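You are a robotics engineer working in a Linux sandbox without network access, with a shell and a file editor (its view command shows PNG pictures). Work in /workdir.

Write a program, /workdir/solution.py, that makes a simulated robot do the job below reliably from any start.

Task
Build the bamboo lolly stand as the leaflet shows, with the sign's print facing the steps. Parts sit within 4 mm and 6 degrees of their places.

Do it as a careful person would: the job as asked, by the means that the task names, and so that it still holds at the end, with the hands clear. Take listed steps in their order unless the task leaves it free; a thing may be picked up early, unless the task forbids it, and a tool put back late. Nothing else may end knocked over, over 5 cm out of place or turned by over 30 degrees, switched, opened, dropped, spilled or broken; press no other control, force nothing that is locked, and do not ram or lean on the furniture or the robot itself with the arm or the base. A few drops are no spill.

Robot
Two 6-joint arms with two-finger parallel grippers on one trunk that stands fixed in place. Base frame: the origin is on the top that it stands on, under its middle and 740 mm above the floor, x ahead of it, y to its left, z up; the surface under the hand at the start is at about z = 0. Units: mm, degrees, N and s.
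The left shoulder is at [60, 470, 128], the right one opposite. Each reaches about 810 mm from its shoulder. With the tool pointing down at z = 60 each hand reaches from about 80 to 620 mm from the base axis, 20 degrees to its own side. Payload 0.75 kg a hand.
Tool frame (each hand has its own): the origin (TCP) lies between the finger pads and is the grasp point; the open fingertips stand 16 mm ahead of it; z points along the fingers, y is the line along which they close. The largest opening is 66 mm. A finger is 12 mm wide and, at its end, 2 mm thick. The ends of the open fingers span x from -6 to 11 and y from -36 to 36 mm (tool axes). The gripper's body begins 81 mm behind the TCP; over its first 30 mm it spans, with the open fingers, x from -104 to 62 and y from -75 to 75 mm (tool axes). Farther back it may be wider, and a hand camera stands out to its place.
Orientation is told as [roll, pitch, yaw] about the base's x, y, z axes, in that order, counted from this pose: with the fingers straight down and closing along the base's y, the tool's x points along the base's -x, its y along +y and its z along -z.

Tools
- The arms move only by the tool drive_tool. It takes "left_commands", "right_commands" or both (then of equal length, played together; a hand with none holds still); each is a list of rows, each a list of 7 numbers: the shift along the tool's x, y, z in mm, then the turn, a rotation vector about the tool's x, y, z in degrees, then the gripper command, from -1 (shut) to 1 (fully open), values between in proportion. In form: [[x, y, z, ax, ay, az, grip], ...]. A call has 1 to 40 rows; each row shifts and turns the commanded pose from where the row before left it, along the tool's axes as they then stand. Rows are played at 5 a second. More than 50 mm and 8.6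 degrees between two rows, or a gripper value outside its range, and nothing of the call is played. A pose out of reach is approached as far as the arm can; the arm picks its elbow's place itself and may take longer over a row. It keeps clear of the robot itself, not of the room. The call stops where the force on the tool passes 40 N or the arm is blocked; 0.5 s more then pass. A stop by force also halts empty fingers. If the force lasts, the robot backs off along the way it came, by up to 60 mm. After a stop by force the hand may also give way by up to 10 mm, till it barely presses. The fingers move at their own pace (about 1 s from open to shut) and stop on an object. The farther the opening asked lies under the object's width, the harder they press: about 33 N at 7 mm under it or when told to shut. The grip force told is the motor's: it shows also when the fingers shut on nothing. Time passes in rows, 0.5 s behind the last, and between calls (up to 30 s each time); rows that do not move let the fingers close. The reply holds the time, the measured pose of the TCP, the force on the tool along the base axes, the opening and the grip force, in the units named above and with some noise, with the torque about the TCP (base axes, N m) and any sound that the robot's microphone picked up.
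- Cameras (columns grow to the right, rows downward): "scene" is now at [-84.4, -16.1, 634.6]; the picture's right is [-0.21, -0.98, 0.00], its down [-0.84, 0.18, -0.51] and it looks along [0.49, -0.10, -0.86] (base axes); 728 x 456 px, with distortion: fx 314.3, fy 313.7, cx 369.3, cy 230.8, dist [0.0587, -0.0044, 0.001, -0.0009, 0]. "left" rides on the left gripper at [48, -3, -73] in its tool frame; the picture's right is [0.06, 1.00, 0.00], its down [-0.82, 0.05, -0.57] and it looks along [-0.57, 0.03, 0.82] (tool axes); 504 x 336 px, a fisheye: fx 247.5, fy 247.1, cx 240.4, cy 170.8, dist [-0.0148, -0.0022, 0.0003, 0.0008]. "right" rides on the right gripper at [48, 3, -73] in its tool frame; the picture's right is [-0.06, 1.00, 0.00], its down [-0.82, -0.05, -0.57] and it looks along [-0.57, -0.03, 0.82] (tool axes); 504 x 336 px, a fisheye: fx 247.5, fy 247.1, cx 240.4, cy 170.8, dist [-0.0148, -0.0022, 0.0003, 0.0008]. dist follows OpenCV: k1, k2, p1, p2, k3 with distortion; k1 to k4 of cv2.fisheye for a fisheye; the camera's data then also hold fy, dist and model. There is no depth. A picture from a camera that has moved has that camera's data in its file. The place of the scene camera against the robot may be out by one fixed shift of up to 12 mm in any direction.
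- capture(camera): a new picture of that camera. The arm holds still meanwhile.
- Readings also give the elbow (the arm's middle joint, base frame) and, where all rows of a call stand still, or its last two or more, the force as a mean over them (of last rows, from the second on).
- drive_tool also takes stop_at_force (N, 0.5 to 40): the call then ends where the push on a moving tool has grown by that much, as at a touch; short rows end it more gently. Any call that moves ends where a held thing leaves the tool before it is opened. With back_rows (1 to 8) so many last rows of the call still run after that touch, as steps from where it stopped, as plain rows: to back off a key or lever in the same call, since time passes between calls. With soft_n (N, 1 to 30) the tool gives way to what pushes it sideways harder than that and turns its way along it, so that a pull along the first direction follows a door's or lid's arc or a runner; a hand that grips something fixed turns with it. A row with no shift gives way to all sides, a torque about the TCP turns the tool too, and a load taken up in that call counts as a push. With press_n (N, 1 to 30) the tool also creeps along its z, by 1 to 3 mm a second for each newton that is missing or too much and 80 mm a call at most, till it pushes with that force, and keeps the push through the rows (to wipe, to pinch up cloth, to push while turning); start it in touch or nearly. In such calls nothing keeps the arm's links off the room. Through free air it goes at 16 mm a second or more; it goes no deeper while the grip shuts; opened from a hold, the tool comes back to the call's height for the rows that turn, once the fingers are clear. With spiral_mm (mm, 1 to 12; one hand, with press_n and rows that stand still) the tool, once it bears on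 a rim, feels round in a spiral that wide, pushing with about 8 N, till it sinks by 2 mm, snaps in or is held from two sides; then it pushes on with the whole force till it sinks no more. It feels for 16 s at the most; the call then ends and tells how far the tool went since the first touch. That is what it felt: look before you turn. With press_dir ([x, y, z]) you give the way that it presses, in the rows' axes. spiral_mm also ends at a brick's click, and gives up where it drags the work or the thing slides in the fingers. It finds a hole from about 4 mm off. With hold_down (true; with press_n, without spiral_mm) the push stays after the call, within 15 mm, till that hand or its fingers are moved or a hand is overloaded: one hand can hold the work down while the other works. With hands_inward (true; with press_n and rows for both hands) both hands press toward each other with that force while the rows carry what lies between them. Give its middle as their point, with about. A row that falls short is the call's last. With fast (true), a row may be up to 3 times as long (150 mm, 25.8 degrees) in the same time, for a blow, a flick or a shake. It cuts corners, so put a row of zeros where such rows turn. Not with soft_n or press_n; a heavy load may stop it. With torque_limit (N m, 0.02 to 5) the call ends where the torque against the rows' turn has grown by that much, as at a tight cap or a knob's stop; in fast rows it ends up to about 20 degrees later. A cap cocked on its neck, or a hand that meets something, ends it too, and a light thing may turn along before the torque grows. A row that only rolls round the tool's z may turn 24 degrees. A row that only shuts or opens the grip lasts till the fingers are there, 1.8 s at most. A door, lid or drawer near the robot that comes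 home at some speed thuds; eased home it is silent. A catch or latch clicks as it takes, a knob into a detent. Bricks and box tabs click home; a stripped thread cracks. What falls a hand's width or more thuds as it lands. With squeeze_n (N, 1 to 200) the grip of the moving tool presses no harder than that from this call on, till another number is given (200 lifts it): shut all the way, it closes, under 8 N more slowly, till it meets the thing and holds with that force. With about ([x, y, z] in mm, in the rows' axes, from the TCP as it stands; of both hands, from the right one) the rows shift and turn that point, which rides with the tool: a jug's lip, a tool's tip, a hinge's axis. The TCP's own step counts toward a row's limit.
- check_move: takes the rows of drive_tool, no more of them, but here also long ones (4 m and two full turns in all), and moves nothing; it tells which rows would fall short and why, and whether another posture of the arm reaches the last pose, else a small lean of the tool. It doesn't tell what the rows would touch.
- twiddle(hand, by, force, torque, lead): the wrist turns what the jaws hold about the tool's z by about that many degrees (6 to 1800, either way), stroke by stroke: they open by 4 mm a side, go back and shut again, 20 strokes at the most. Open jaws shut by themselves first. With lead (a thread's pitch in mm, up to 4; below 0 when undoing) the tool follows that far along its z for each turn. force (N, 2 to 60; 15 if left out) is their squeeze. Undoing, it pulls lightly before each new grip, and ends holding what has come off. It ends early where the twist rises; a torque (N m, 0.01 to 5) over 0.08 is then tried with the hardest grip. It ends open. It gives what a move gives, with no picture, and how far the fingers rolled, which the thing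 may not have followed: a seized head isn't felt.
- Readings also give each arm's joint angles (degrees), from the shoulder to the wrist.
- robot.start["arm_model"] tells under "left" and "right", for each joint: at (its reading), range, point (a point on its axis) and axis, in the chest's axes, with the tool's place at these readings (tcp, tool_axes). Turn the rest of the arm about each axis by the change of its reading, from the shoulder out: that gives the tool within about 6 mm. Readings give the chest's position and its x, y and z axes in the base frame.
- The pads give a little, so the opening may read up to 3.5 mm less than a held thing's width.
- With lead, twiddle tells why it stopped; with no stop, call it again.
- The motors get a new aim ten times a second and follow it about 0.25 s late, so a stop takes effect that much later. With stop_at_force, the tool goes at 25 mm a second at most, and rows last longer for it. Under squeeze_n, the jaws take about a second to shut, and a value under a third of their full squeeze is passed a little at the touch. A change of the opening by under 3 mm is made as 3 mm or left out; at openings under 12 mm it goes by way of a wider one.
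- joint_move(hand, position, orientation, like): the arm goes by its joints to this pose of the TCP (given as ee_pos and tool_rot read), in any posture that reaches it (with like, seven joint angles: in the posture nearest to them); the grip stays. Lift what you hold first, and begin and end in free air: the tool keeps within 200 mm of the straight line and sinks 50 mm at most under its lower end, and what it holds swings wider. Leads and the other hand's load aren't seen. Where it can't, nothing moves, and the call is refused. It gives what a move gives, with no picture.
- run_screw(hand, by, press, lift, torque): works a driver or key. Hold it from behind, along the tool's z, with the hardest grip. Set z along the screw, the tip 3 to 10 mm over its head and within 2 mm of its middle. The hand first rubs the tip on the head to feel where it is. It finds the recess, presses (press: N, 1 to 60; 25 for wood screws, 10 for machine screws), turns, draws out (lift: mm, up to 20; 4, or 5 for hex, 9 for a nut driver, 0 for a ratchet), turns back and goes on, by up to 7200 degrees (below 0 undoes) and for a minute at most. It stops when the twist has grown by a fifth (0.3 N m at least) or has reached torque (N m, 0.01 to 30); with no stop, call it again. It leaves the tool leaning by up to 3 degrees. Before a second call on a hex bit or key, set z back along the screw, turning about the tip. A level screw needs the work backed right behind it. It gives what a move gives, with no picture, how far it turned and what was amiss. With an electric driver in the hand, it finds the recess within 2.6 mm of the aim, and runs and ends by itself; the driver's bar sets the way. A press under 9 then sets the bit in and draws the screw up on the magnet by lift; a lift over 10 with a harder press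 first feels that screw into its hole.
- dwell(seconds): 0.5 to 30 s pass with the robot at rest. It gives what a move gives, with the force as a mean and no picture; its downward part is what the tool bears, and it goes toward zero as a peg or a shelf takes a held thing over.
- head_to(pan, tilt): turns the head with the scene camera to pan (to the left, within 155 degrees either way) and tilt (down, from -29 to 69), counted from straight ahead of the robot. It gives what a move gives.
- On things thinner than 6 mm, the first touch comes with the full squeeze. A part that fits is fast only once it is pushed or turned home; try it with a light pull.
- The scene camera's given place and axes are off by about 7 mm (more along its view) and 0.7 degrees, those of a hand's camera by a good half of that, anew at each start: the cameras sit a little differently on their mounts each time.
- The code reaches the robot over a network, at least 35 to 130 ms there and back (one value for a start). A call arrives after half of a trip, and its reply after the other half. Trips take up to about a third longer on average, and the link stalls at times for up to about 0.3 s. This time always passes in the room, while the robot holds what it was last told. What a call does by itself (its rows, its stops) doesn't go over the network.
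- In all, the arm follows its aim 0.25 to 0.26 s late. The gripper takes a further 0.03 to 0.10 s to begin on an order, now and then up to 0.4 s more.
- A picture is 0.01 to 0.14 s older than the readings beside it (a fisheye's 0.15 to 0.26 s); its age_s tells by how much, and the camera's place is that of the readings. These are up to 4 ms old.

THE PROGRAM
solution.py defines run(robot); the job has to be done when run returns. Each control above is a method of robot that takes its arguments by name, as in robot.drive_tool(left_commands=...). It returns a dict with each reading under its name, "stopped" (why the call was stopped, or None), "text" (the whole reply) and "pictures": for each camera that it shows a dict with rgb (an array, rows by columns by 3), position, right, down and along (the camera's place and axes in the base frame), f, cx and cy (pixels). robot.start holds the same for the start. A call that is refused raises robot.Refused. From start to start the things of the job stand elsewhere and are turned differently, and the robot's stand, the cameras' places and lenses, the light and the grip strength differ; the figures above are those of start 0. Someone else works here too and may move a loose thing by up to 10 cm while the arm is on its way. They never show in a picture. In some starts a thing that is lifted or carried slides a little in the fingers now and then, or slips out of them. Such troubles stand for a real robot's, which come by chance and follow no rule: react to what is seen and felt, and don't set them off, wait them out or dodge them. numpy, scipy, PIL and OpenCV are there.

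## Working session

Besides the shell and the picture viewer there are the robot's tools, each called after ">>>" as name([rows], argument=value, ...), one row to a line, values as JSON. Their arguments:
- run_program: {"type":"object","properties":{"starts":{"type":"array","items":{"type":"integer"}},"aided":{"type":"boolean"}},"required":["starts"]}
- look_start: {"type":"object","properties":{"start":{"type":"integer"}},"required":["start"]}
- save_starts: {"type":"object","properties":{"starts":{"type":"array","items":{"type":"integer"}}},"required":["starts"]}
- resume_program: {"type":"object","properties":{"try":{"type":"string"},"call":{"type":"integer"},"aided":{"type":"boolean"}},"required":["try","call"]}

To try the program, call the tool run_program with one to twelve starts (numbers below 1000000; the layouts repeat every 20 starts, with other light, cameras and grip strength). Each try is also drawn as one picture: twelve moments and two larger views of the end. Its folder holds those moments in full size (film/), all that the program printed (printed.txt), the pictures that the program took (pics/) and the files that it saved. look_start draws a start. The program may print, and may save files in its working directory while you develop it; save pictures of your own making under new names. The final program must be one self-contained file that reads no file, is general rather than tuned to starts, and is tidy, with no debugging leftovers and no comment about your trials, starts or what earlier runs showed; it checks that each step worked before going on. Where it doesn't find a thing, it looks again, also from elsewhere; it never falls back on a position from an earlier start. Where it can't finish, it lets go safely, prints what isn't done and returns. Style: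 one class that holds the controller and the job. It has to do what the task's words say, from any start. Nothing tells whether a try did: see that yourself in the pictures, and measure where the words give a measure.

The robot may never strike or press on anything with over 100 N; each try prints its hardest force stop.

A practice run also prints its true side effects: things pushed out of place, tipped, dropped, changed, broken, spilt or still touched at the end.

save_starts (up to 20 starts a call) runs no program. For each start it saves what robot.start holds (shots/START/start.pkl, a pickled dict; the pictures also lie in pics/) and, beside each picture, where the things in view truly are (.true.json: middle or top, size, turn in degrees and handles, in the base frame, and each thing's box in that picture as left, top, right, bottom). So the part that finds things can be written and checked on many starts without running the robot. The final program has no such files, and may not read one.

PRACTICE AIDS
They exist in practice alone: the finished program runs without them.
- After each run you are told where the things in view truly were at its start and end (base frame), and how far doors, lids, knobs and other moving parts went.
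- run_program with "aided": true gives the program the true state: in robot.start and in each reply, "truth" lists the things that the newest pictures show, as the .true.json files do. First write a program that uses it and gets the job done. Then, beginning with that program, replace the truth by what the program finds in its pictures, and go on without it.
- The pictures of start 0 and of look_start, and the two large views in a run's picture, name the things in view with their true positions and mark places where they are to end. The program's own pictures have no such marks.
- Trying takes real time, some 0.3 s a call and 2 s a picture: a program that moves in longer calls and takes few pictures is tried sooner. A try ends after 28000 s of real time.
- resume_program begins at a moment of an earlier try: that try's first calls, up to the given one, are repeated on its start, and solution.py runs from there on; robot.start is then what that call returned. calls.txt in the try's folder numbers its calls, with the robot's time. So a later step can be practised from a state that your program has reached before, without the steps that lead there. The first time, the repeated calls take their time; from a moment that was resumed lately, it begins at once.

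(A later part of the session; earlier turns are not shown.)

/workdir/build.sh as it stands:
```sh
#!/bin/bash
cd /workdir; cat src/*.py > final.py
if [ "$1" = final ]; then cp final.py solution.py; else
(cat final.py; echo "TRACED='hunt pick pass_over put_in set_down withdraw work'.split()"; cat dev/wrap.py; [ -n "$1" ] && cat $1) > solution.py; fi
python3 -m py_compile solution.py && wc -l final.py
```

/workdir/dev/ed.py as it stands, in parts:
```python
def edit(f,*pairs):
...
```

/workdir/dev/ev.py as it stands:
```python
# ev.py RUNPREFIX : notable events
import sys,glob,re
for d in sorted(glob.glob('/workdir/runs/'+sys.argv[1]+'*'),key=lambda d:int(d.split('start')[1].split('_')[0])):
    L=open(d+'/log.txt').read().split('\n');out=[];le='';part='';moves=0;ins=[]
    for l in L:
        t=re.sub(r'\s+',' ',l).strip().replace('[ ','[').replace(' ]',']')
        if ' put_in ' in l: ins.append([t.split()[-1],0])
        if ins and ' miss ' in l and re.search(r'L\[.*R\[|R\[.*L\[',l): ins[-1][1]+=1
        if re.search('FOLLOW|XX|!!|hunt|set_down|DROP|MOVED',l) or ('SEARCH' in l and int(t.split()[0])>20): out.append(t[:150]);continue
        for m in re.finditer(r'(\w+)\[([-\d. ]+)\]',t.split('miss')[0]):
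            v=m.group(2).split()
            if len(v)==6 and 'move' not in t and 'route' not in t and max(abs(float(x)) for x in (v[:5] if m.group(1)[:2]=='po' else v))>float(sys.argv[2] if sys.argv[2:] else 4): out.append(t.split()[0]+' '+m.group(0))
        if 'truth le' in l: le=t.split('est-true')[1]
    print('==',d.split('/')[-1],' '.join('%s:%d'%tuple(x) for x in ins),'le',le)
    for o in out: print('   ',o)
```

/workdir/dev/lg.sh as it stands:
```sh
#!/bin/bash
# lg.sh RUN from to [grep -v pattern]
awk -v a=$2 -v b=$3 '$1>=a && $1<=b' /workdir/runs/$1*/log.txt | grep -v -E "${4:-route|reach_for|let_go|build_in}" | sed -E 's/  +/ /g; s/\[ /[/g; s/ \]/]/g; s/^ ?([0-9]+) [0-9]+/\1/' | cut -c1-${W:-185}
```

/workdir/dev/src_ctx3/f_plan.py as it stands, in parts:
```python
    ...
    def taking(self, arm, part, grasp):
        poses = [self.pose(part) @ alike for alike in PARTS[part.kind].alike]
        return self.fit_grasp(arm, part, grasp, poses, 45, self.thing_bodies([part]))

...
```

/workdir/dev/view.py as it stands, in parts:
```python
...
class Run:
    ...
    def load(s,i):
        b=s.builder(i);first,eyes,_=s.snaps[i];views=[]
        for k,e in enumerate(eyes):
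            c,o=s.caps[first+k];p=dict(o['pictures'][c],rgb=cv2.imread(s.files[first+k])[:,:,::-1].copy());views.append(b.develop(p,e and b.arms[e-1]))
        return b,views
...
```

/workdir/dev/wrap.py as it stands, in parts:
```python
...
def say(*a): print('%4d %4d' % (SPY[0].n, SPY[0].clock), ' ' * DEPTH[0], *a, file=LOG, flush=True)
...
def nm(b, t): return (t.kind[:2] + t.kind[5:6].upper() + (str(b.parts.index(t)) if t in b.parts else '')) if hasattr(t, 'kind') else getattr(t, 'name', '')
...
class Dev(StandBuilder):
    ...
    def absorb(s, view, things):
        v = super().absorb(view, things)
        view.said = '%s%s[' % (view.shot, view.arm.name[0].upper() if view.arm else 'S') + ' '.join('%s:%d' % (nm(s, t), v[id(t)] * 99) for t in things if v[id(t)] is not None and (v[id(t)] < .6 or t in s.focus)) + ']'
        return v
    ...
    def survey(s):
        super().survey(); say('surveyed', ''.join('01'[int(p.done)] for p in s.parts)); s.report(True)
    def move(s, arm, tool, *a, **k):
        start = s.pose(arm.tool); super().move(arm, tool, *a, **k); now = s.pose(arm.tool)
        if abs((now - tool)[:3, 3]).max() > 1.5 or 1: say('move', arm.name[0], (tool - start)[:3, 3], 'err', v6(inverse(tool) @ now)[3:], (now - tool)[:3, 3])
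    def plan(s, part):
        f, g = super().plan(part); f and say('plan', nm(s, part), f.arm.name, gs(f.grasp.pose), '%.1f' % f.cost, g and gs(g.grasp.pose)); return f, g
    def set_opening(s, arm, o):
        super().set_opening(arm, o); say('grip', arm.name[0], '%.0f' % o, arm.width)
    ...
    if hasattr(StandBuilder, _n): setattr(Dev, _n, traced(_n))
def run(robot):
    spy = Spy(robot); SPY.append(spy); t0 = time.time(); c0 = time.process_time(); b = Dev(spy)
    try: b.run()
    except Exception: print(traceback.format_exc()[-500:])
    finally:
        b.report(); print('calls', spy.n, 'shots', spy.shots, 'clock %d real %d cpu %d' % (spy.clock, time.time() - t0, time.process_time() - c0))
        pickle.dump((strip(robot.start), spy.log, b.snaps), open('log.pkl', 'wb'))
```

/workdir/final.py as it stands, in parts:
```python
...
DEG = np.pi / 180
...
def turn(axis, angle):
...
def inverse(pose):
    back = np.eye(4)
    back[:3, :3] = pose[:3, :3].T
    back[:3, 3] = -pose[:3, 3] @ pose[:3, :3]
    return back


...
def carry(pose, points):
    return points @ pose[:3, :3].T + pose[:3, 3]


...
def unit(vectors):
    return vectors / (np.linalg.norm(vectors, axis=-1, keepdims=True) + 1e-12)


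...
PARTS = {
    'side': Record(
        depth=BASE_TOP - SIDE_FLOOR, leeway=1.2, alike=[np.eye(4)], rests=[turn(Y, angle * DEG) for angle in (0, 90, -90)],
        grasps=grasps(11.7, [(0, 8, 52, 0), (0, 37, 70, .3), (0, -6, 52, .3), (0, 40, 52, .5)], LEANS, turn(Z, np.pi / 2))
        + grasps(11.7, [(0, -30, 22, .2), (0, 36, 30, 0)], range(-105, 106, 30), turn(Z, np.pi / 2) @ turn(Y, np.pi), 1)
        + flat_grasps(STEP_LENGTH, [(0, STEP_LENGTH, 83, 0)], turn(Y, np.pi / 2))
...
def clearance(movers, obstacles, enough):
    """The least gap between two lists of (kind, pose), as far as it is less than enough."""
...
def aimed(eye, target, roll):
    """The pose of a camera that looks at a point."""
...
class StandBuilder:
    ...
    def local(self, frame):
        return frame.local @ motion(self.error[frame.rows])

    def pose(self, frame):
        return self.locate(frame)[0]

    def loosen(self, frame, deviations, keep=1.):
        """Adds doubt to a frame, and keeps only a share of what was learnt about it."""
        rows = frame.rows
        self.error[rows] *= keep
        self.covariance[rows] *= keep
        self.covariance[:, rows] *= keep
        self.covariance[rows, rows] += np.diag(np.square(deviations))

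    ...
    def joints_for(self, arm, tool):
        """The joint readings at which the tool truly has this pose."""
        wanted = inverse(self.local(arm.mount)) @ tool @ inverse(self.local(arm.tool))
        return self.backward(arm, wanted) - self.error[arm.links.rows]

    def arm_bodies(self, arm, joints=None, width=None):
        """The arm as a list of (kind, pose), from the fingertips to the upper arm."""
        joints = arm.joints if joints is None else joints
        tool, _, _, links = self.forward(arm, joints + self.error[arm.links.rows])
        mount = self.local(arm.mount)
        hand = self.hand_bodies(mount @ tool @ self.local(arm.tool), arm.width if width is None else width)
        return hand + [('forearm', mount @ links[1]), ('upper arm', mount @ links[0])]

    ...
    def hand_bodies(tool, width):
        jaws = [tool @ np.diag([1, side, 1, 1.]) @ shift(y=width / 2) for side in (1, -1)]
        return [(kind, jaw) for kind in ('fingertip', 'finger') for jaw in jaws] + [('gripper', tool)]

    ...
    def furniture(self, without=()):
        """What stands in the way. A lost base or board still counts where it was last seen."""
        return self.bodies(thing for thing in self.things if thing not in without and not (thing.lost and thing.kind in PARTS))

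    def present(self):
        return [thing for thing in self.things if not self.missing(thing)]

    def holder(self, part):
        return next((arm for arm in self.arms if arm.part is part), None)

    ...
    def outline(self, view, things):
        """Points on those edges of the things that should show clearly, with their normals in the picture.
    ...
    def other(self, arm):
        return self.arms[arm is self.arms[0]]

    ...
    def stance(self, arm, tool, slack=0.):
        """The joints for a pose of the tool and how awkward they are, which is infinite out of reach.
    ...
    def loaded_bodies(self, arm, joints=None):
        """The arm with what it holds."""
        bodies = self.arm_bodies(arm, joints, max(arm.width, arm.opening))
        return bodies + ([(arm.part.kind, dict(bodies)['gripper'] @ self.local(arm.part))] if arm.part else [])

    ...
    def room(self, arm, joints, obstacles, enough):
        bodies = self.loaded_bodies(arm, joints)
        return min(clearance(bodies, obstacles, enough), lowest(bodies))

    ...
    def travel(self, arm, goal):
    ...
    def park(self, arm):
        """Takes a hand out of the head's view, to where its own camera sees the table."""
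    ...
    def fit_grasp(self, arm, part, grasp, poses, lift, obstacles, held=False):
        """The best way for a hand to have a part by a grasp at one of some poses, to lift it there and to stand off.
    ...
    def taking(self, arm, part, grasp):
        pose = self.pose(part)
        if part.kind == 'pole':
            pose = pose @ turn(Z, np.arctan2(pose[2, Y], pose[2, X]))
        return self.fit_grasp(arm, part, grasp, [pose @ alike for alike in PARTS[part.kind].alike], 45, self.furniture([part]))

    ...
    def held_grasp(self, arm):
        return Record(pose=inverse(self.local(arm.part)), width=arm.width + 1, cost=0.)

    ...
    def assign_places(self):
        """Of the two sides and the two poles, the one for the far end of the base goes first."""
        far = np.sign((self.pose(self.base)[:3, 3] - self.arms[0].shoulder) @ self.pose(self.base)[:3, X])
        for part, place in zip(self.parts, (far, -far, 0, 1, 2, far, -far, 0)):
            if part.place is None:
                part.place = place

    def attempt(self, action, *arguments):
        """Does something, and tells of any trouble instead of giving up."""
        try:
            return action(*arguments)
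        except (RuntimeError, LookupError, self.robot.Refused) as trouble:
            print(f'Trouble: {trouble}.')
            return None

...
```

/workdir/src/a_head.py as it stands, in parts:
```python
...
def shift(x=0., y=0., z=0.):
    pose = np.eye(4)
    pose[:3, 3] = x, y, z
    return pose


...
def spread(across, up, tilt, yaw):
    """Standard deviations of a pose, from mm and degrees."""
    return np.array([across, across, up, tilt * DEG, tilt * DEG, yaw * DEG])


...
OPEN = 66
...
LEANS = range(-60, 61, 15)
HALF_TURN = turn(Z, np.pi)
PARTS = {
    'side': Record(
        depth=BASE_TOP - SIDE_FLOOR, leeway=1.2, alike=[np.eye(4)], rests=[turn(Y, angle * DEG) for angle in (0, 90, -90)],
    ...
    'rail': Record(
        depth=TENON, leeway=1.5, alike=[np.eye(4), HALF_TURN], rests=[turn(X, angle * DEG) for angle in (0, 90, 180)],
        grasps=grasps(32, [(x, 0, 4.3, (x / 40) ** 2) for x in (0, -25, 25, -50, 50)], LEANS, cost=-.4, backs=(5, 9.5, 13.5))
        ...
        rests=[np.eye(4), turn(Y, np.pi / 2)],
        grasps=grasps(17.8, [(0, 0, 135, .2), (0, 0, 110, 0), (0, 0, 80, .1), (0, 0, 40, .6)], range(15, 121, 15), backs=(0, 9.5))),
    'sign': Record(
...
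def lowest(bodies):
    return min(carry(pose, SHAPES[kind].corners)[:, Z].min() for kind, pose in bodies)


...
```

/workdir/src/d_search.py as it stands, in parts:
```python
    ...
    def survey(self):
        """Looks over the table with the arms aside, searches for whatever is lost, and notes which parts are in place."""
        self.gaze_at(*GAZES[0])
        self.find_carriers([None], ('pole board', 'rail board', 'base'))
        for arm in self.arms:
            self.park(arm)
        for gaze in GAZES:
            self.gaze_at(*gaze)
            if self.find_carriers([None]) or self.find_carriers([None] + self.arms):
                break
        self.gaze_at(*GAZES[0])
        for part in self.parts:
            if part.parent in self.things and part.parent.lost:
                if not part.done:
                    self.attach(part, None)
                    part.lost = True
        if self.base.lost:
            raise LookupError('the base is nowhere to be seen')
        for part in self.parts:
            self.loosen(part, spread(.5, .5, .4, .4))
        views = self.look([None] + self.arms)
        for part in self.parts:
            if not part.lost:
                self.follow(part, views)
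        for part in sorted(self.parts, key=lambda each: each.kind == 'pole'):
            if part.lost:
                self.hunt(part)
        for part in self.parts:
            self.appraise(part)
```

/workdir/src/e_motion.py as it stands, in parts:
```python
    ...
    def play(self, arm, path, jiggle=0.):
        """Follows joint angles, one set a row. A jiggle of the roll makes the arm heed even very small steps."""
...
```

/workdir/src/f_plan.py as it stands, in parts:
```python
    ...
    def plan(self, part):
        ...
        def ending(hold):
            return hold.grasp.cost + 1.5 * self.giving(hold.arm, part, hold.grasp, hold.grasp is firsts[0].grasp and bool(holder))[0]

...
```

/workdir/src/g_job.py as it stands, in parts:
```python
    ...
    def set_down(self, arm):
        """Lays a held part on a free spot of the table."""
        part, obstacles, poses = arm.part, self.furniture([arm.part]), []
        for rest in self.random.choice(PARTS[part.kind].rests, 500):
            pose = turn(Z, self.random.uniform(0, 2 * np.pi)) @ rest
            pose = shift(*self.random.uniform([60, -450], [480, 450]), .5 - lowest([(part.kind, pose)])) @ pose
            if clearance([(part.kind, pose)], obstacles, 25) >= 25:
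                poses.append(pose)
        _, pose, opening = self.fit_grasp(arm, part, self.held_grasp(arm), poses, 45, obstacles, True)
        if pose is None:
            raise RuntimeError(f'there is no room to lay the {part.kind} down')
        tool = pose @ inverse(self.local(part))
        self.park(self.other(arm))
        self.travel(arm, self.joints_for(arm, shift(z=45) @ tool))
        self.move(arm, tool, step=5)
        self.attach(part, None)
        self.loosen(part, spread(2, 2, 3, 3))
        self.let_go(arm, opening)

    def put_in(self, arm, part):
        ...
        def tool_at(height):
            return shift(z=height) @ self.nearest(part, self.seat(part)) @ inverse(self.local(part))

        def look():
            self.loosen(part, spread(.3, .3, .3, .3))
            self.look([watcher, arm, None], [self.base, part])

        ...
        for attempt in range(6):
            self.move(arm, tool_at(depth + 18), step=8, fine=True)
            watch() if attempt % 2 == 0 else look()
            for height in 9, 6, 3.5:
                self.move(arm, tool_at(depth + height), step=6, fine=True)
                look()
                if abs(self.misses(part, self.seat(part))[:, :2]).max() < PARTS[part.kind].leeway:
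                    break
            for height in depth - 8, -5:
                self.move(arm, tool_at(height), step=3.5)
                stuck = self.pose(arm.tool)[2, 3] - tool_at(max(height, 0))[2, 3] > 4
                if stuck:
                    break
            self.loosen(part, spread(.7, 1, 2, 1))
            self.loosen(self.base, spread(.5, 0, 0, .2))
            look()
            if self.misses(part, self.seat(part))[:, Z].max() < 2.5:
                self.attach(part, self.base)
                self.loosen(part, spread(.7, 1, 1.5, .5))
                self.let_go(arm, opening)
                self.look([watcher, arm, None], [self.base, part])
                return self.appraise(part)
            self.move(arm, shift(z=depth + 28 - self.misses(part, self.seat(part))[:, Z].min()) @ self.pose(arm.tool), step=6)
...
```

```bash
cd /workdir/dev; python3 - <<'E'
from ed import edit
edit('e_motion.py',"    def set_opening(",'''    def wiggle(self, arm, tool):
        """Circles a little about a pose, so that a part which hangs on a rim or a chamfer slips in."""
        shares = np.linspace(0, 1, 24)
        offsets = 2.6 * np.sin(np.pi * shares) * np.exp(6j * np.pi * shares)
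        path = [self.joints_for(arm, shift(offset.real, offset.imag) @ tool) for offset in offsets]
        self.play(arm, path + path[-1:])

    def set_opening(''')
edit('g_job.py',"""            for height in depth - 8, -5:
                self.move(arm, tool_at(height), step=3.5)
                stuck = self.pose(arm.tool)[2, 3] - tool_at(max(height, 0))[2, 3] > 4
                if stuck:
                    break
""","""            for height in depth - 8, -5:
                self.move(arm, tool_at(height), step=3.5)
                if stuck(height):
                    self.wiggle(arm, tool_at(height))
                    if stuck(height):
                        break
""",
"        def look():","""        def stuck(height):
            return self.pose(arm.tool)[2, 3] - tool_at(max(height, 0))[2, 3] > 3.5

        def look():""")
edit('f_plan.py',"hold.grasp.cost + 1.5 * self.giving","hold.grasp.cost + 2.2 * self.giving")
edit('a_head.py',"(0, 0, 135, .2), (0, 0, 110, 0)","(0, 0, 135, .4), (0, 0, 110, 0)")
edit('/workdir/dev/wrap.py',"    def plan(s, part):","    def wiggle(s, arm, tool):\n        super().wiggle(arm, tool); say('WIGGLE', (s.pose(arm.tool) - tool)[:3, 3])\n    def plan(s, part):")
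edit('/workdir/dev/ev.py',"set_down|","set_down|WIGGLE|")
E
cat > drop.py <<'E'

# forced drops, for practice
ROUNDS = 30
_RNG = np.random.default_rng(int(time.time() * 1000) % 100000); _DONE = set(); _ARMED = {}
_pick, _drive = Dev.pick, Dev.drive
def pick(s, part, hold):
    if id(part) not in _DONE: _DONE.add(id(part)); _ARMED['mode'] = _RNG.choice(['lift', 'way', 'way', 'way'])
    return _pick(s, part, hold)
def drive(s, arm, aims):
    mode = _ARMED.get('mode')
    if mode and arm.part and len(aims) > 4 and (mode == 'lift' or len(aims) > 10):
        _ARMED.clear(); k = _RNG.integers(3, len(aims))
        _drive(s, arm, aims[:k]); part = arm.part; say('DROP', nm(s, part), mode, s.pose(part)[:3, 3])
        arm.part = None; arm.opening = min(arm.width + 8, 66); _drive(s, arm, [None] * 3); arm.part = part; arm.opening = 0
        return _drive(s, arm, [None] * 8)
    return _drive(s, arm, aims)
Dev.pick, Dev.drive = pick, drive
E
cd ..; python3 - <<'E'
s=open('/workdir/dev/wrap.py').read()
s=s.replace("def run(robot):\n    spy","def run(robot):\n    globals()['print'] = lambda *a, _p=print, **k: None if str(a[0]).startswith('Trouble') else _p(*a, **k)\n    spy")
open('/workdir/dev/wrap.py','w').write(s)
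E
./build.sh dev/drop.py
```

```text
1571 final.py
```

>>> run_program(starts=[2,5,9,11], aided=true)

```text
start 2: the program ran to its end; ended at 652 s after 523 calls; force stops 0; side effects: none; picture: runs/015_start2/film.png
truly, at the start (base frame, mm): lolly stand base middle [325.0, -49.0, 12.0], turned -85.0 degrees; stepped side middle [260.0, 307.0, 57.0], turned -91.0 degrees; bamboo pole middle [367.0, 305.0, 80.0], turned -91.0 degrees; stepped side middle [258.0, 207.0, 57.0], turned -91.0 degrees; bamboo pole middle [365.0, 205.0, 80.0], turned -91.0 degrees; slotted rail middle [213.0, -338.0, 23.0], turned -91.0 degrees; slotted rail middle [275.0, -340.0, 23.0], turned -91.0 degrees; slotted rail middle [337.0, -341.0, 23.0], turned -91.0 degrees; price sign middle [396.0, -342.0, 48.0], turned -91.0 degrees; rail board middle [301.0, -340.0, 12.0], turned -91.0 degrees; lolly stand leaflet middle [576.0, -80.0, 133.0], turned -92.0 degrees; pole board middle [294.0, 256.0, 8.0], turned -91.0 degrees
truly, at the end (base frame, mm): lolly stand base middle [325.0, -49.0, 12.0], turned -85.0 degrees; stepped side middle [300.0, 35.0, 60.0], turned -86.0 degrees; bamboo pole middle [383.0, 306.0, 80.0], turned -91.0 degrees; stepped side middle [314.0, -135.0, 60.0], turned -85.0 degrees; bamboo pole middle [364.0, 205.0, 80.0], turned -92.0 degrees; slotted rail middle [269.0, -53.0, 53.0], turned -85.0 degrees; slotted rail middle [228.0, -369.0, 23.0], turned -91.0 degrees; slotted rail middle [337.0, -341.0, 23.0], turned -91.0 degrees; price sign middle [396.0, -342.0, 48.0], turned -91.0 degrees; rail board middle [301.0, -340.0, 12.0], turned -91.0 degrees; pole board middle [293.0, 257.0, 8.0], turned -92.0 degrees
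Not in place: side, rail, rail, pole, pole, sign.
calls 523 shots 268 clock 652 real 852 cpu 130

start 5: the program ran to its end; ended at 737 s after 574 calls; force stops 0; side effects: none; picture: runs/015_start5/film.png
truly, at the start (base frame, mm): lolly stand base middle [361.0, -56.0, 12.0], turned 93.0 degrees; stepped side middle [310.0, 284.0, 57.0], turned -89.0 degrees; bamboo pole middle [417.0, 286.0, 80.0], turned -89.0 degrees; stepped side middle [312.0, 184.0, 57.0], turned -89.0 degrees; bamboo pole middle [419.0, 186.0, 80.0], turned -89.0 degrees; slotted rail middle [266.0, -336.0, 23.0], turned -91.0 degrees; slotted rail middle [328.0, -338.0, 23.0], turned -91.0 degrees; slotted rail middle [390.0, -339.0, 23.0], turned -91.0 degrees; price sign middle [449.0, -341.0, 48.0], turned -91.0 degrees; rail board middle [354.0, -339.0, 12.0], turned -91.0 degrees; pole board middle [346.0, 234.0, 8.0], turned -89.0 degrees; lolly stand leaflet middle [613.0, -45.0, 133.0], turned -86.0 degrees
truly, at the end (base frame, mm): lolly stand base middle [361.0, -56.0, 12.0], turned 93.0 degrees; stepped side middle [375.0, 30.0, 60.0], turned 93.0 degrees; bamboo pole middle [417.0, 286.0, 80.0], turned -89.0 degrees; stepped side middle [384.0, -139.0, 60.0], turned 93.0 degrees; bamboo pole middle [419.0, 186.0, 80.0], turned -89.0 degrees; slotted rail middle [417.0, -52.0, 53.0], turned -87.0 degrees; slotted rail middle [328.0, -339.0, 23.0], turned -92.0 degrees; slotted rail middle [390.0, -340.0, 23.0], turned -91.0 degrees; price sign middle [449.0, -341.0, 48.0], turned -91.0 degrees; rail board middle [354.0, -339.0, 12.0], turned -91.0 degrees; pole board middle [346.0, 235.0, 8.0], turned -89.0 degrees
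Not in place: rail, rail, pole, pole, sign.
calls 574 shots 295 clock 736 real 942 cpu 141

start 9: the program ran to its end; ended at 533 s after 472 calls; force stops 0; side effects: none; picture: runs/015_start9/film.png
truly, at the start (base frame, mm): lolly stand base middle [311.0, -4.0, 12.0], turned -93.0 degrees; stepped side middle [314.0, 353.0, 57.0], turned -91.0 degrees; bamboo pole middle [421.0, 351.0, 80.0], turned -91.0 degrees; stepped side middle [313.0, 253.0, 57.0], turned -91.0 degrees; bamboo pole middle [420.0, 251.0, 80.0], turned -91.0 degrees; slotted rail middle [269.0, -305.0, 23.0], turned -85.0 degrees; slotted rail middle [331.0, -299.0, 23.0], turned -85.0 degrees; slotted rail middle [393.0, -294.0, 23.0], turned -85.0 degrees; price sign middle [451.0, -288.0, 48.0], turned -85.0 degrees; rail board middle [357.0, -297.0, 12.0], turned -85.0 degrees; pole board middle [349.0, 302.0, 8.0], turned -91.0 degrees; lolly stand leaflet middle [597.0, -30.0, 133.0], turned -90.0 degrees
truly, at the end (base frame, mm): lolly stand base middle [311.0, -4.0, 12.0], turned -93.0 degrees; stepped side middle [297.0, 82.0, 60.0], turned -93.0 degrees; bamboo pole middle [421.0, 351.0, 80.0], turned -90.0 degrees; stepped side middle [289.0, -88.0, 60.0], turned -93.0 degrees; bamboo pole middle [437.0, 261.0, 80.0], turned -89.0 degrees; slotted rail middle [265.0, -288.0, 23.0], turned -87.0 degrees; slotted rail middle [331.0, -299.0, 23.0], turned -85.0 degrees; slotted rail middle [393.0, -294.0, 23.0], turned -85.0 degrees; price sign middle [451.0, -288.0, 48.0], turned -85.0 degrees; pole board middle [348.0, 301.0, 8.0], turned -90.0 degrees; rail board middle [357.0, -297.0, 12.0], turned -85.0 degrees
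Not in place: rail, rail, rail, pole, pole, sign.
calls 472 shots 251 clock 532 real 720 cpu 105

start 11: the program ran to its end; ended at 546 s after 460 calls; force stops 0; side effects: none; picture: runs/015_start11/film.png
truly, at the start (base frame, mm): lolly stand base middle [315.0, -104.0, 12.0], turned -82.0 degrees; stepped side middle [312.0, 272.0, 57.0], turned -90.0 degrees; bamboo pole middle [419.0, 272.0, 80.0], turned -90.0 degrees; stepped side middle [311.0, 172.0, 57.0], turned -90.0 degrees; bamboo pole middle [418.0, 172.0, 80.0], turned -90.0 degrees; slotted rail middle [271.0, -414.0, 23.0], turned -87.0 degrees; slotted rail middle [333.0, -411.0, 23.0], turned -87.0 degrees; slotted rail middle [395.0, -409.0, 23.0], turned -87.0 degrees; price sign middle [454.0, -406.0, 48.0], turned -87.0 degrees; pole board middle [347.0, 222.0, 8.0], turned -90.0 degrees; lolly stand leaflet middle [609.0, -71.0, 133.0], turned -90.0 degrees; rail board middle [359.0, -410.0, 12.0], turned -87.0 degrees
truly, at the end (base frame, mm): lolly stand base middle [315.0, -104.0, 12.0], turned -82.0 degrees; stepped side middle [286.0, -22.0, 60.0], turned -82.0 degrees; bamboo pole middle [419.0, 272.0, 80.0], turned -90.0 degrees; stepped side middle [309.0, -190.0, 60.0], turned -82.0 degrees; bamboo pole middle [418.0, 172.0, 80.0], turned -90.0 degrees; slotted rail middle [272.0, -414.0, 23.0], turned -87.0 degrees; slotted rail middle [333.0, -411.0, 23.0], turned -87.0 degrees; slotted rail middle [395.0, -409.0, 23.0], turned -87.0 degrees; price sign middle [454.0, -406.0, 48.0], turned -87.0 degrees; rail board middle [359.0, -410.0, 12.0], turned -87.0 degrees; pole board middle [347.0, 222.0, 8.0], turned -90.0 degrees
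Not in place: rail, rail, rail, pole, pole, sign.
calls 460 shots 245 clock 545 real 734 cpu 105
```

```bash
cd /workdir; cat >> dev/ev.py <<'E'
E
python3 - <<'E'
s=open('/workdir/dev/ev.py').read()
s=s.replace("    for o in out: print('   ',o)","""    seen={}
    for o in out:
        k=re.sub(r'^\\d+ \\d+ ','',o);k=k if 'XX' in k or 'hunt' in k else None
        seen[k]=seen.get(k,0)+1
        if k is None or seen[k]<3: print('   ',o)""").replace("'FOLLOW|XX|","'FOLLOW.*LOST|XX|")
open('/workdir/dev/ev.py','w').write(s)
E
python3 dev/ev.py 015 6 | cut -c1-130 | grep -v -E "slipped|hunt"
```

```text
== 015_start2 si0:4 si1:0 si1:4 ra2:0 ra3:0 le 
    26 37 DROP si0 lift [259. 208.3 50.]
    48 66 SEARCH si0 5 [257. 211.5 5.1 0.4 0.3 -90.4]
    141 223 DROP si1 way [230.3 321.5 197.5]
    163 251 SEARCH si1 5 [266.8 311.6 72.3 -64.7 75.5 -75.4]
    259 433 DROP ra2 way [274. -47.8 119.]
    281 461 SEARCH ra2 5 [272.5 -47.8 48. 1.1 -1.1 -84.4]
    299 492 DROP ra3 way [236.8 -364.3 194.8]
    321 520 SEARCH ra3 5 [237.1 -364.3 26.6 127. 127.1 0.7]
    321 520 XX RuntimeError no grasp brings the rail to its place
    331 536 XX RuntimeError no grasp brings the rail to its place
== 015_start5 si0:4 si1:0 si1:5 ra2:0 ra2:4 le 
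    30 48 DROP si0 way [281.1 197.5 171.5]
    52 78 SEARCH si0 5 [178.1 189.9 12.7 65.7 67. -56.1]
    146 243 DROP si1 way [294.1 142.7 228.6]
    168 273 SEARCH si1 3 [150.2 124.4 55.4 -68. -71.6 70.7]
    265 432 DROP ra2 way [254.6 -339.2 97.9]
    287 461 SEARCH ra2 5 [258.6 -337.7 17.9 1.4 -1.3 -90.7]
    350 564 DROP ra3 lift [330.6 -333.7 61.8]
    372 593 SEARCH ra3 5 [331.1 -334.9 26.6 128.1 125.9 0.6]
    372 593 XX RuntimeError no grasp brings the rail to its place
    382 611 XX RuntimeError no grasp brings the rail to its place
== 015_start9 si0:0 si0:4 si1:6 ra2:0 le 
    30 44 DROP si0 way [281.6 252.6 201.]
    52 76 SEARCH si0 5 [309.4 194.5 22.1 7.7 90.1 -7.5]
    139 213 DROP si1 lift [311.6 349.6 49.9]
    161 241 SEARCH si1 1 [310.5 351.2 5.3 -0.1 0.2 -90.3]
    240 360 DROP ra2 way [260.8 -289.2 159.1]
    262 390 SEARCH ra2 5 [261.4 -288.4 26.7 123.7 130.1 0.5]
    262 390 XX RuntimeError no grasp brings the rail to its place
    272 409 XX RuntimeError no grasp brings the rail to its place
== 015_start11 si0:4 si1:0 si1:4 le 
    30 44 DROP si0 way [301.3 175.4 123.]
    52 73 SEARCH si0 5 [285.7 174.1 21.9 67. 70.9 -66.7]
    142 216 DROP si1 way [279.8 35.8 118.6]
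    164 246 SEARCH si1 1 [259.9 36.1 -0.3 0. -0.2 -83.3]
    181 si1[0.2 -13.2 -5.5 4.3 -0.9 1.1]
    185 si1[-1.7 1.7 -9.6 1.6 -0.5 -0.8]
    190 si1[2.2 6.5 -23. -4.6 0.9 -0.1]
    203 313 WIGGLE [0.6 1.1 1.8]
    228 353 DROP ra2 lift [272.2 -416.3 57.1]
    250 386 SEARCH ra2 5 [274.9 -416.6 27. 129.3 -122.9 -2.2]
    250 386 XX RuntimeError no grasp brings the rail to its place
    260 406 XX RuntimeError no grasp brings the rail to its place
```

```bash
cd /workdir; grep -h "truth ra[234]" runs/015*/log.txt | awk '{print $4,$5,$6,$7,$8,$9}' | sort | uniq -c | sort -k1nr | head -8; grep -E "surveyed|truth si[01]" runs/015_start2/log.txt | awk '{$2="";print}' | uniq -f1 | tail -8 | cut -c1-100;  W=170 dev/lg.sh 015_start11 164 215 | sed -E 's/ (raB|poB|si7|po5|po6|ra[234]):[0-9]+//g' | grep -v move
```

```text
     28 ra2 [265.0, -288.0, 23.0] -87.0 0
     28 ra2 [272.0, -414.0, 23.0] -87.0 0
     27 ra3 [228.0, -369.0, 23.0] -91.0 0
     27 ra3 [328.0, -339.0, 23.0] -92.0 0
      1 ra2 [255.0, -341.0, 23.0] -91.0 0
      1 ra2 [269.0, -53.0, 53.0] -85.0 0
      1 ra2 [417.0, -52.0, 53.0] -87.0 0
      1 ra3 [331.0, -299.0, 23.0] -85.0 0
13  surveyed 00000000
48  truth si0 [257.0, 207.0, 57.0] -91.0 0 est-true [-0. 4.1 -0.2]
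163  surveyed 10000000
163  truth si1 [322.0, 298.0, 73.0] -100.0 90 est-true [-4.1 5.9 -0.5]
281  surveyed 11100000
443  surveyed 10100000
523  truth si0 [314.0, -135.0, 60.0] -85.0 0 est-true [3.8 6. 0.5]
523  truth si1 [300.0, 35.0, 60.0] -86.0 0 est-true [ 5.3 5.9 -4.8]
164 35.0L[ba:54] 35.1R[] 35.2S[]
164 SEARCH si1 1 [259.9 36.1 -0.3 0. -0.2 -83.3]
164 surveyed 10000000
164 truth si1 [258.0, 38.0, 52.0] -83.0 0 est-true [1.8 -1.8 -0.6]
164 plan si1 right (0,8,52 l15-) 0.4 None
164 pick si1
169 36.0R[si1:95] 36.1S[si1:98]
173 37.0R[si1:92] 37.1S[si1:98]
176 38.0R[si1:73]
177 grip r 0 11.6
181 FOLLOW si1 0.51 -> [41.6 100.] [-0.6 -13.2 -5.6 4.6 0.5 0.3]
181 39.0R[si1:41] 39.1S[si1:98] si1[0.2 -13.2 -5.5 4.3 -0.9 1.1] miss [-41.1 60.7 30.7 -41.5 60.7 39.] sd3.83
181 plan si1 right (1,25,56 l11-) 0.0 None
181 put_in right si1
185 40.0R[ba:99 si1:24] 40.1S[ba:91 si1:94] si1[-1.7 1.7 -9.6 1.6 -0.5 -0.8] miss [-1.9 3. 42.8 -1.8 2. 46.3] sd2.81
190 41.0L[ba:69 si1:3] 41.1R[ba:99 si1:55] 41.2S[ba:95 si1:88] si1[2.2 6.5 -23. -4.6 0.9 -0.1] miss [7.5 1.4 26.2 7.5 0.3 21.6] sd1.19
196 42.0L[ba:77 si1:68] 42.1R[ba:98 si1:95] 42.2S[ba:92 si1:94] si1[0.2 0.5 -1.1 -1.1 -0.2 -0.1] miss [-0.2 0.5 36.3 -0.1 0. 34.9] sd0.66
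201 43.0L[ba:73 si1:76] 43.1R[ba:98 si1:94] 43.2S[ba:89 si1:87] miss [-0.8 -0.9 24.2 -0.9 -0.2 23.9] sd0.55
203 WIGGLE [0.6 1.1 1.8]
208 44.0L[ba:72 si1:73] 44.1R[ba:99 si1:92] 44.2S[ba:91 si1:90] si1[1. -0.2 -0.1 -0.4 -0.8 0.6] miss [0.2 1.3 -0.1 0.1 2.2 0.2] sd0.71
209 grip r 36 36.0
214 45.0L[ba:72 si1:91] 45.1R[ba:99 si1:98] 45.2S[ba:94 si1:94] si1[1. -0.1 -0.2 -0.1 0.8 -0.4]
214 plan ra2 right (1,0,9 l0+) 0.1 None
214 pick ra2
```

```bash
cd /workdir; cat > dev/show.py <<'E'

def _run(s):
    s.survey(); s.assign_places()
    for part, spots in ((s.parts[2], [((50, 0, 0), (0, 0, -1))]), (s.parts[5], [((0, 0, 0), (0, 0, -1))]), (s.parts[7], [((50, 0, 30), (0, -1, -.4)), ((50, 0, 30), (0, 1, -.4))])):
        f, _ = s.plan(part); s.pick(part, f); arm = f.arm; eye = s.other(arm)
        for point, normal in spots:
            best = []
            for _ in range(30000):
                pose = shift(*s.random.uniform([200, -60, 260], [330, 60, 380])); pose[:3, :3] = Rotation.random().as_matrix()
                j, c = s.stance(arm, pose @ inverse(s.local(part)))
                if c > 2: continue
                p = carry(pose, np.array(point, float)); n = unit(pose[:3, :3] @ normal + s.random.normal(size=3) * .3)
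                j2, c2 = s.stance(eye, aimed(p + 140 * n, p, s.random.uniform(-3, 3)) @ turn(X, -12 * DEG) @ inverse(s.local(eye.eye)))
                if c2 < 3 and clearance(s.loaded_bodies(arm, j), s.arm_bodies(eye, j2), 20) >= 20 and s.room(eye, j2, s.furniture([part]), 30) >= 30: best.append((c + c2, j, j2))
                if len(best) > 5: break
            _, j, j2 = min(best, key=lambda b: b[0]); s.park(eye); s.travel(arm, j); s.travel(eye, j2); s.look([eye, arm]); say('SHOWN', len(s.snaps) - 1); s.park(eye)
        s.attempt(s.set_down, arm); s.look([arm])
Dev.run = _run
E
./build.sh dev/show.py
```

```text
1571 final.py
```

>>> run_program(starts=[0], aided=true)

```text
start 0: the program ran to its end; ended at 18 s after 13 calls; force stops 0; side effects: none; picture: runs/016_start0/film.png
truly, at the start (base frame, mm): lolly stand base middle [321.0, -57.0, 12.0], turned 93.0 degrees; stepped side middle [307.0, 331.0, 57.0], turned -90.0 degrees; bamboo pole middle [414.0, 330.0, 80.0], turned -90.0 degrees; stepped side middle [306.0, 231.0, 57.0], turned -90.0 degrees; bamboo pole middle [413.0, 230.0, 80.0], turned -90.0 degrees; slotted rail middle [273.0, -396.0, 23.0], turned -79.0 degrees; slotted rail middle [334.0, -384.0, 23.0], turned -79.0 degrees; slotted rail middle [394.0, -372.0, 23.0], turned -79.0 degrees; price sign middle [452.0, -360.0, 48.0], turned -79.0 degrees; pole board middle [341.0, 280.0, 8.0], turned -90.0 degrees; lolly stand leaflet middle [616.0, -10.0, 133.0], turned -90.0 degrees; rail board middle [359.0, -379.0, 12.0], turned -79.0 degrees
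truly, at the end (base frame, mm): lolly stand base middle [321.0, -57.0, 12.0], turned 93.0 degrees; stepped side middle [307.0, 331.0, 57.0], turned -90.0 degrees; bamboo pole middle [414.0, 330.0, 80.0], turned -90.0 degrees; stepped side middle [306.0, 231.0, 57.0], turned -90.0 degrees; bamboo pole middle [413.0, 230.0, 80.0], turned -90.0 degrees; slotted rail middle [273.0, -396.0, 23.0], turned -79.0 degrees; slotted rail middle [334.0, -384.0, 23.0], turned -79.0 degrees; slotted rail middle [394.0, -372.0, 23.0], turned -79.0 degrees; price sign middle [452.0, -360.0, 48.0], turned -79.0 degrees; rail board middle [359.0, -379.0, 12.0], turned -79.0 degrees; pole board middle [341.0, 280.0, 8.0], turned -90.0 degrees
.py", line 1661, in run
    try: b.run()
         ~~~~~^^
  File "solution.py", line 1670, in _run
    f, _ = s.plan(part); s.pick(part, f); arm = f.arm; eye = s.other(arm)
                         ~~~~~~^^^^^^^^^
  File "solution.py", line 1650, in f
    try: return getattr(StandBuilder, name)(s, *a, **k)
                ~~~~~~~~~~~~~~~~~~~~~~~~~~~^^^^^^^^^^^^
  File "solution.py", line 1411, in pick
    arm = hold.arm
          ^^^^^^^^
AttributeError: 'NoneType' object has no attribute 'arm'

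calls 13 shots 5 clock 17 real 23 cpu 9
```

```bash
cd /workdir; python3 - <<'E'
s=open('dev/show.py').read()
s=s.replace("f, _ = s.plan(part); s.pick(part, f); arm = f.arm;","arm = s.arms[part.kind != 'pole']; c, p, o, g = min([(r[0] + g.cost, r[1], r[2], g) for g in PARTS[part.kind].grasps for r in [s.taking(arm, part, g)]], key=lambda x: x[0]); s.pick(part, Record(arm=arm, grasp=g, opening=o, tool=inverse(s.pose(part)) @ p @ g.pose));")
s=s.replace("def _run(s):\n    s.survey(); s.assign_places()","def _run(s):\n    s.survey()")
open('dev/show.py','w').write(s)
E
./build.sh dev/show.py
```

```text
1571 final.py
```

>>> run_program(starts=[0], aided=true)

```text
start 0: the program ran to its end; ended at 145 s after 71 calls; force stops 0; side effects: show rail0 is still touched; picture: runs/017_start0/film.png
truly, at the start (base frame, mm): lolly stand base middle [321.0, -57.0, 12.0], turned 93.0 degrees; stepped side middle [307.0, 331.0, 57.0], turned -90.0 degrees; bamboo pole middle [414.0, 330.0, 80.0], turned -90.0 degrees; stepped side middle [306.0, 231.0, 57.0], turned -90.0 degrees; bamboo pole middle [413.0, 230.0, 80.0], turned -90.0 degrees; slotted rail middle [273.0, -396.0, 23.0], turned -79.0 degrees; slotted rail middle [334.0, -384.0, 23.0], turned -79.0 degrees; slotted rail middle [394.0, -372.0, 23.0], turned -79.0 degrees; price sign middle [452.0, -360.0, 48.0], turned -79.0 degrees; pole board middle [341.0, 280.0, 8.0], turned -90.0 degrees; lolly stand leaflet middle [616.0, -10.0, 133.0], turned -90.0 degrees; rail board middle [359.0, -379.0, 12.0], turned -79.0 degrees
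truly, at the end (base frame, mm): lolly stand base middle [321.0, -57.0, 12.0], turned 93.0 degrees; stepped side middle [307.0, 331.0, 57.0], turned -90.0 degrees; bamboo pole middle [414.0, 330.0, 80.0], turned -90.0 degrees; stepped side middle [306.0, 231.0, 57.0], turned -90.0 degrees; bamboo pole middle [141.0, 34.0, 75.0], turned -145.0 degrees; slotted rail middle [253.0, -384.0, 310.0], turned -145.0 degrees; slotted rail middle [334.0, -384.0, 23.0], turned -79.0 degrees; slotted rail middle [394.0, -372.0, 23.0], turned -79.0 degrees; price sign middle [452.0, -360.0, 48.0], turned -79.0 degrees; rail board middle [359.0, -379.0, 12.0], turned -79.0 degrees; pole board middle [341.0, 281.0, 8.0], turned -90.0 degrees
part, Record(arm=arm, grasp=g, opening=o, tool=inverse(s.pose(part)) @ p @ g.pose)); eye = s.other(arm)
                                                                                                                                                                                                                                        ~~~~~~~~~~~~~~~~~~~~~~^~~
ValueError: matmul: Input operand 1 does not have enough dimensions (has 0, gufunc core with signature (n?,k),(k,m?)->(n?,m?) requires 1)

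calls 71 shots 25 clock 144 real 176 cpu 16
```

```bash
cd /workdir; grep -E "SHOWN|XX|set_down" runs/017*/log.txt; cd dev; S=($(grep SHOWN ../runs/017*/log.txt | awk '{print $4}')); python3 view.py 017 ${S[0]}.0:2:1.4 ${S[1]}.0:5:2 ${S[2]}.0:7:1.2 ${S[3]}.0:7:1.2 both=1 c=4
```

```text
  35   57  SHOWN 7
  36   63  set_down right
  36   63   XX RuntimeError there is no room to lay the rail down
  62  113  SHOWN 13
  64  124  set_down left
7.0 b:-- pb:-- rb:-- s:-- s:-- r:81 r:-- r:-- p:-- p:-- s:-- F:0.96
13.0 b:99 pb:98 rb:-- s:89 s:94 r:25 r:-- r:-- p:-- p:-- s:--Traceback (most recent call last):
  File "/workdir/dev/view.py", line 24, in <module>
    a,*f=a.split(':');i,k=map(int,a.split('.'));b,views=R.load(i)
                      ^^^
ValueError: invalid literal for int() with base 10: ''
```

```bash
cd /workdir/dev; python3 view.py 017 7.0:2:1.4 13.0:5:3 both=1 c=4
```

```text
7.0 b:-- pb:-- rb:-- s:-- s:-- r:81 r:-- r:-- p:-- p:-- s:-- F:0.96
13.0 b:99 pb:98 rb:-- s:89 s:94 r:25 r:-- r:-- p:-- p:-- s:--
```

View /workdir/dev/m1.png

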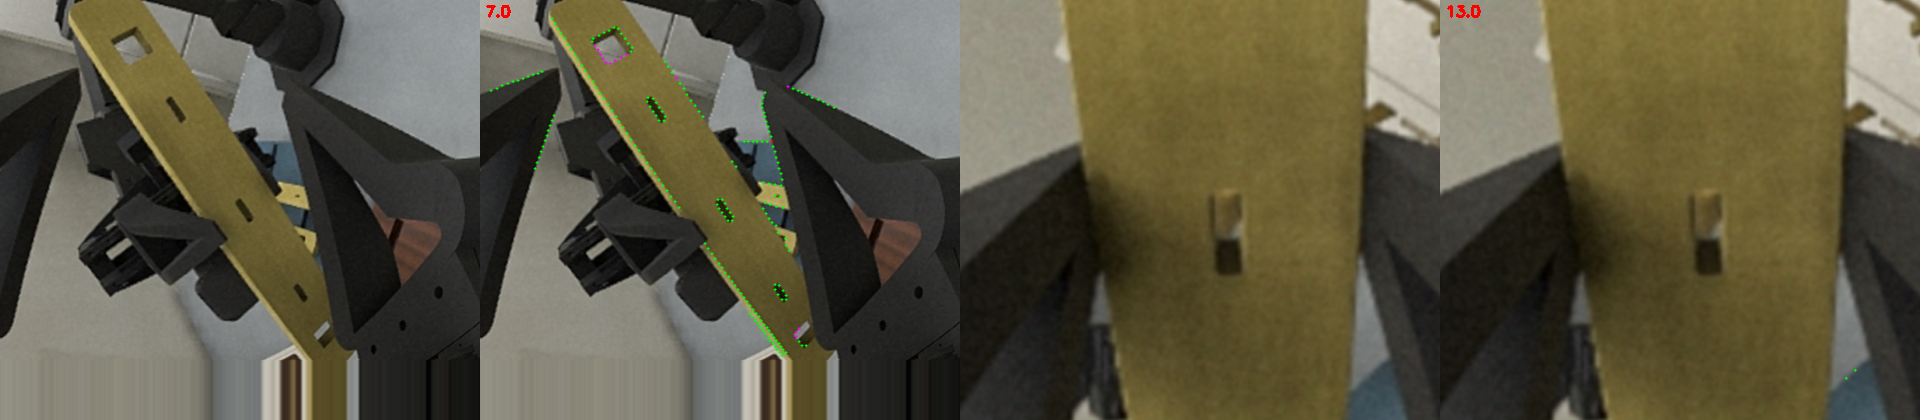

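```bash
cd /workdir/dev; python3 - <<'E'
from ed import edit
edit('a_head.py',"alike=[np.eye(4), HALF_TURN], rests=[turn(X, angle * DEG) for angle in (0, 90, 180)],",
"rests=[np.eye(4), turn(X, np.pi / 2)],\n        alike=[half @ over for half in (np.eye(4), HALF_TURN) for over in (np.eye(4), OVER)],",
"HALF_TURN = turn(Z, np.pi)\n","HALF_TURN = turn(Z, np.pi)\nOVER = shift(z=8.6) @ turn(X, np.pi)\n")
edit('g_job.py',"            pose = shift(*self.random.uniform([60, -450], [480, 450]), .5 - lowest([(part.kind, pose)])) @ pose\n            if clearance([(part.kind, pose)], obstacles, 25) >= 25:\n                poses.append(pose)\n",
"""            low, hand_low = lowest([(part.kind, pose)]), lowest(self.hand_bodies(pose @ grasp.pose, OPEN))
            pose = shift(*self.random.uniform([60, -450], [480, 450]), .5 - min(low, hand_low)) @ pose
            if hand_low > low - 12 and clearance([(part.kind, pose)], obstacles, 25) >= 25:
                poses.append(pose)
""","part, obstacles, poses = arm.part, self.furniture([arm.part]), []","part, grasp, obstacles, poses = arm.part, self.held_grasp(arm), self.furniture([arm.part]), []",
"self.fit_grasp(arm, part, self.held_grasp(arm), poses, 45","self.fit_grasp(arm, part, grasp, poses, 45")
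edit('d_search.py',"        for part in self.parts:\n            self.loosen(part, spread(.5, .5, .4, .4))\n","")
E
cat > t23.py <<'E'
from view import *
import collections
F=collections.defaultdict(list)
for r in sys.argv[2:]:
    R=Run(r)
    for i in range(3,len(R.snaps),2):
        b,views=R.load(i);T=[t for t in b.present() if t.kind!='leaflet'];rec=collections.defaultdict(list)
        for v in views:
            ms=b.outline(v,T);res=b.absorb(v,T)
            for k,t in enumerate(T):
                if res[id(t)] is not None: rec[id(t)].append((res[id(t)],(ms.owner==k).sum()))
        for t in T:
            if rec[id(t)]: F[t.kind,'held' if b.holder(t) else 'base' if t.parent is b.base else 'rest'].append((r,i,np.array(rec[id(t)])))
pickle.dump(dict(F),open(sys.argv[1],'wb'))
E
(python3 t23.py f1.pkl 014_start1/ 014_start6 014_start7 014_start8 & python3 t23.py f2.pkl 014_start9 014_start10 014_start13 014_start14; wait) 2>&1 | tail -3
cat > t24.py <<'E'
import pickle,numpy as np
np.set_printoptions(precision=2,suppress=True,linewidth=200)
F=pickle.load(open('f1.pkl','rb'));G=pickle.load(open('f2.pkl','rb'))
for k in sorted(F):
    D=F[k]+G.get(k,[]);w=np.array([np.average(a[:,0],weights=a[:,1]+1) for _,_,a in D]);m=np.array([a[:,0].max() for _,_,a in D])
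    print(k,len(D),'wmean',np.percentile(w,[0,1,5,20,50]),'max',np.percentile(m,[0,1,5]),[(D[j][0][9:],D[j][1],' '.join('%d/%d'%(x*99,n) for x,n in D[j][2])) for j in np.argsort(w)[:2]])
E
python3 t24.py
```

```text
    s.d=glob.glob(f'/workdir/runs/{d}*')[0];s.start,s.log,s.snaps=pickle.load(open(s.d+'/log.pkl','rb'))
                                                                              ~~~~^^^^^^^^^^^^^^^^^^^^^
NotADirectoryError: [Errno 20] Not a directory: '/workdir/runs/014_start1/log.txt/log.pkl'Traceback (most recent call last):
  File "/workdir/dev/t24.py", line 3, in <module>
    F=pickle.load(open('f1.pkl','rb'));G=pickle.load(open('f2.pkl','rb'))
                  ~~~~^^^^^^^^^^^^^^^
FileNotFoundError: [Errno 2] No such file or directory: 'f1.pkl'
```

```bash
cd /workdir/dev; sed -i "s|s.d=glob.glob(f'/workdir/runs/{d}\*')\[0\]|s.d=sorted(glob.glob(f'/workdir/runs/{d}*'))[0]|" view.py; (python3 t23.py f1.pkl 014_start1 014_start6 014_start7 014_start8 & python3 t23.py f2.pkl 014_start4 ; wait) 2>&1 | tail -3; python3 t23.py f2.pkl 014_start9 014_start10 014_start13 014_start14; python3 t24.py
```

```text
('base', 'rest') 356 wmean [0.   0.35 0.7  0.82 0.89] max [0.   0.35 0.74] [('7', 63, '0/27'), ('10', 5, '19/14')]
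('pole', 'base') 120 wmean [0.39 0.55 0.56 0.72 0.82] max [0.39 0.55 0.57] [('14', 83, '38/24'), ('9', 83, '53/26')]
('pole', 'held') 59 wmean [0.53 0.54 0.59 0.69 0.75] max [0.55 0.58 0.69] [('8', 75, '79/38 44/136'), ('8', 73, '54/148')]
('pole', 'rest') 346 wmean [0.55 0.6  0.74 0.83 0.95] max [0.55 0.6  0.77] [('13', 33, '54/37'), ('8', 71, '56/160')]
('pole board', 'rest') 358 wmean [0.59 0.9  0.94 0.97 0.99] max [0.59 0.95 0.97] [('10', 75, '58/106'), ('7', 5, '86/51')]
('rail', 'base') 527 wmean [0.13 0.54 0.71 0.87 0.97] max [0.13 0.54 0.77] [('13', 77, '13/25'), ('13', 81, '15/26')]
('rail', 'held') 77 wmean [0.61 0.69 0.77 0.85 0.91] max [0.74 0.77 0.88] [('8', 29, '56/167 99/18'), ('7', 55, '66/156 85/56')]
('rail', 'rest') 374 wmean [0.53 0.65 0.77 0.91 0.99] max [0.53 0.65 0.79] [('13', 33, '52/46'), ('8', 31, '52/27')]
('rail board', 'rest') 350 wmean [0.37 0.75 0.84 0.93 0.96] max [0.37 0.81 0.91] [('7', 53, '36/43'), ('8', 29, '39/92 92/54')]
('side', 'base') 287 wmean [0.3  0.44 0.6  0.74 0.86] max [0.3  0.44 0.6 ] [('6', 51, '29/16'), ('1', 57, '37/14')]
('side', 'held') 64 wmean [0.48 0.49 0.57 0.65 0.74] max [0.63 0.64 0.67] [('8', 7, '45/207 62/37'), ('7', 17, '34/170 99/48')]
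('side', 'rest') 67 wmean [0.7  0.72 0.79 0.82 0.92] max [0.74 0.77 0.79] [('9', 17, '67/149 86/17'), ('10', 5, '72/238')]
('sign', 'base') 16 wmean [0.63 0.64 0.66 0.67 0.8 ] max [0.63 0.64 0.66] [('14', 87, '62/88'), ('14', 85, '66/84')]
('sign', 'held') 28 wmean [0.36 0.46 0.75 0.78 0.85] max [0.54 0.61 0.83] [('6', 79, '53/52 19/58'), ('10', 87, '60/108 94/68')]
('sign', 'rest') 251 wmean [0.56 0.62 0.74 0.83 0.91] max [0.56 0.64 0.77] [('8', 33, '55/43'), ('8', 37, '56/74')]
```

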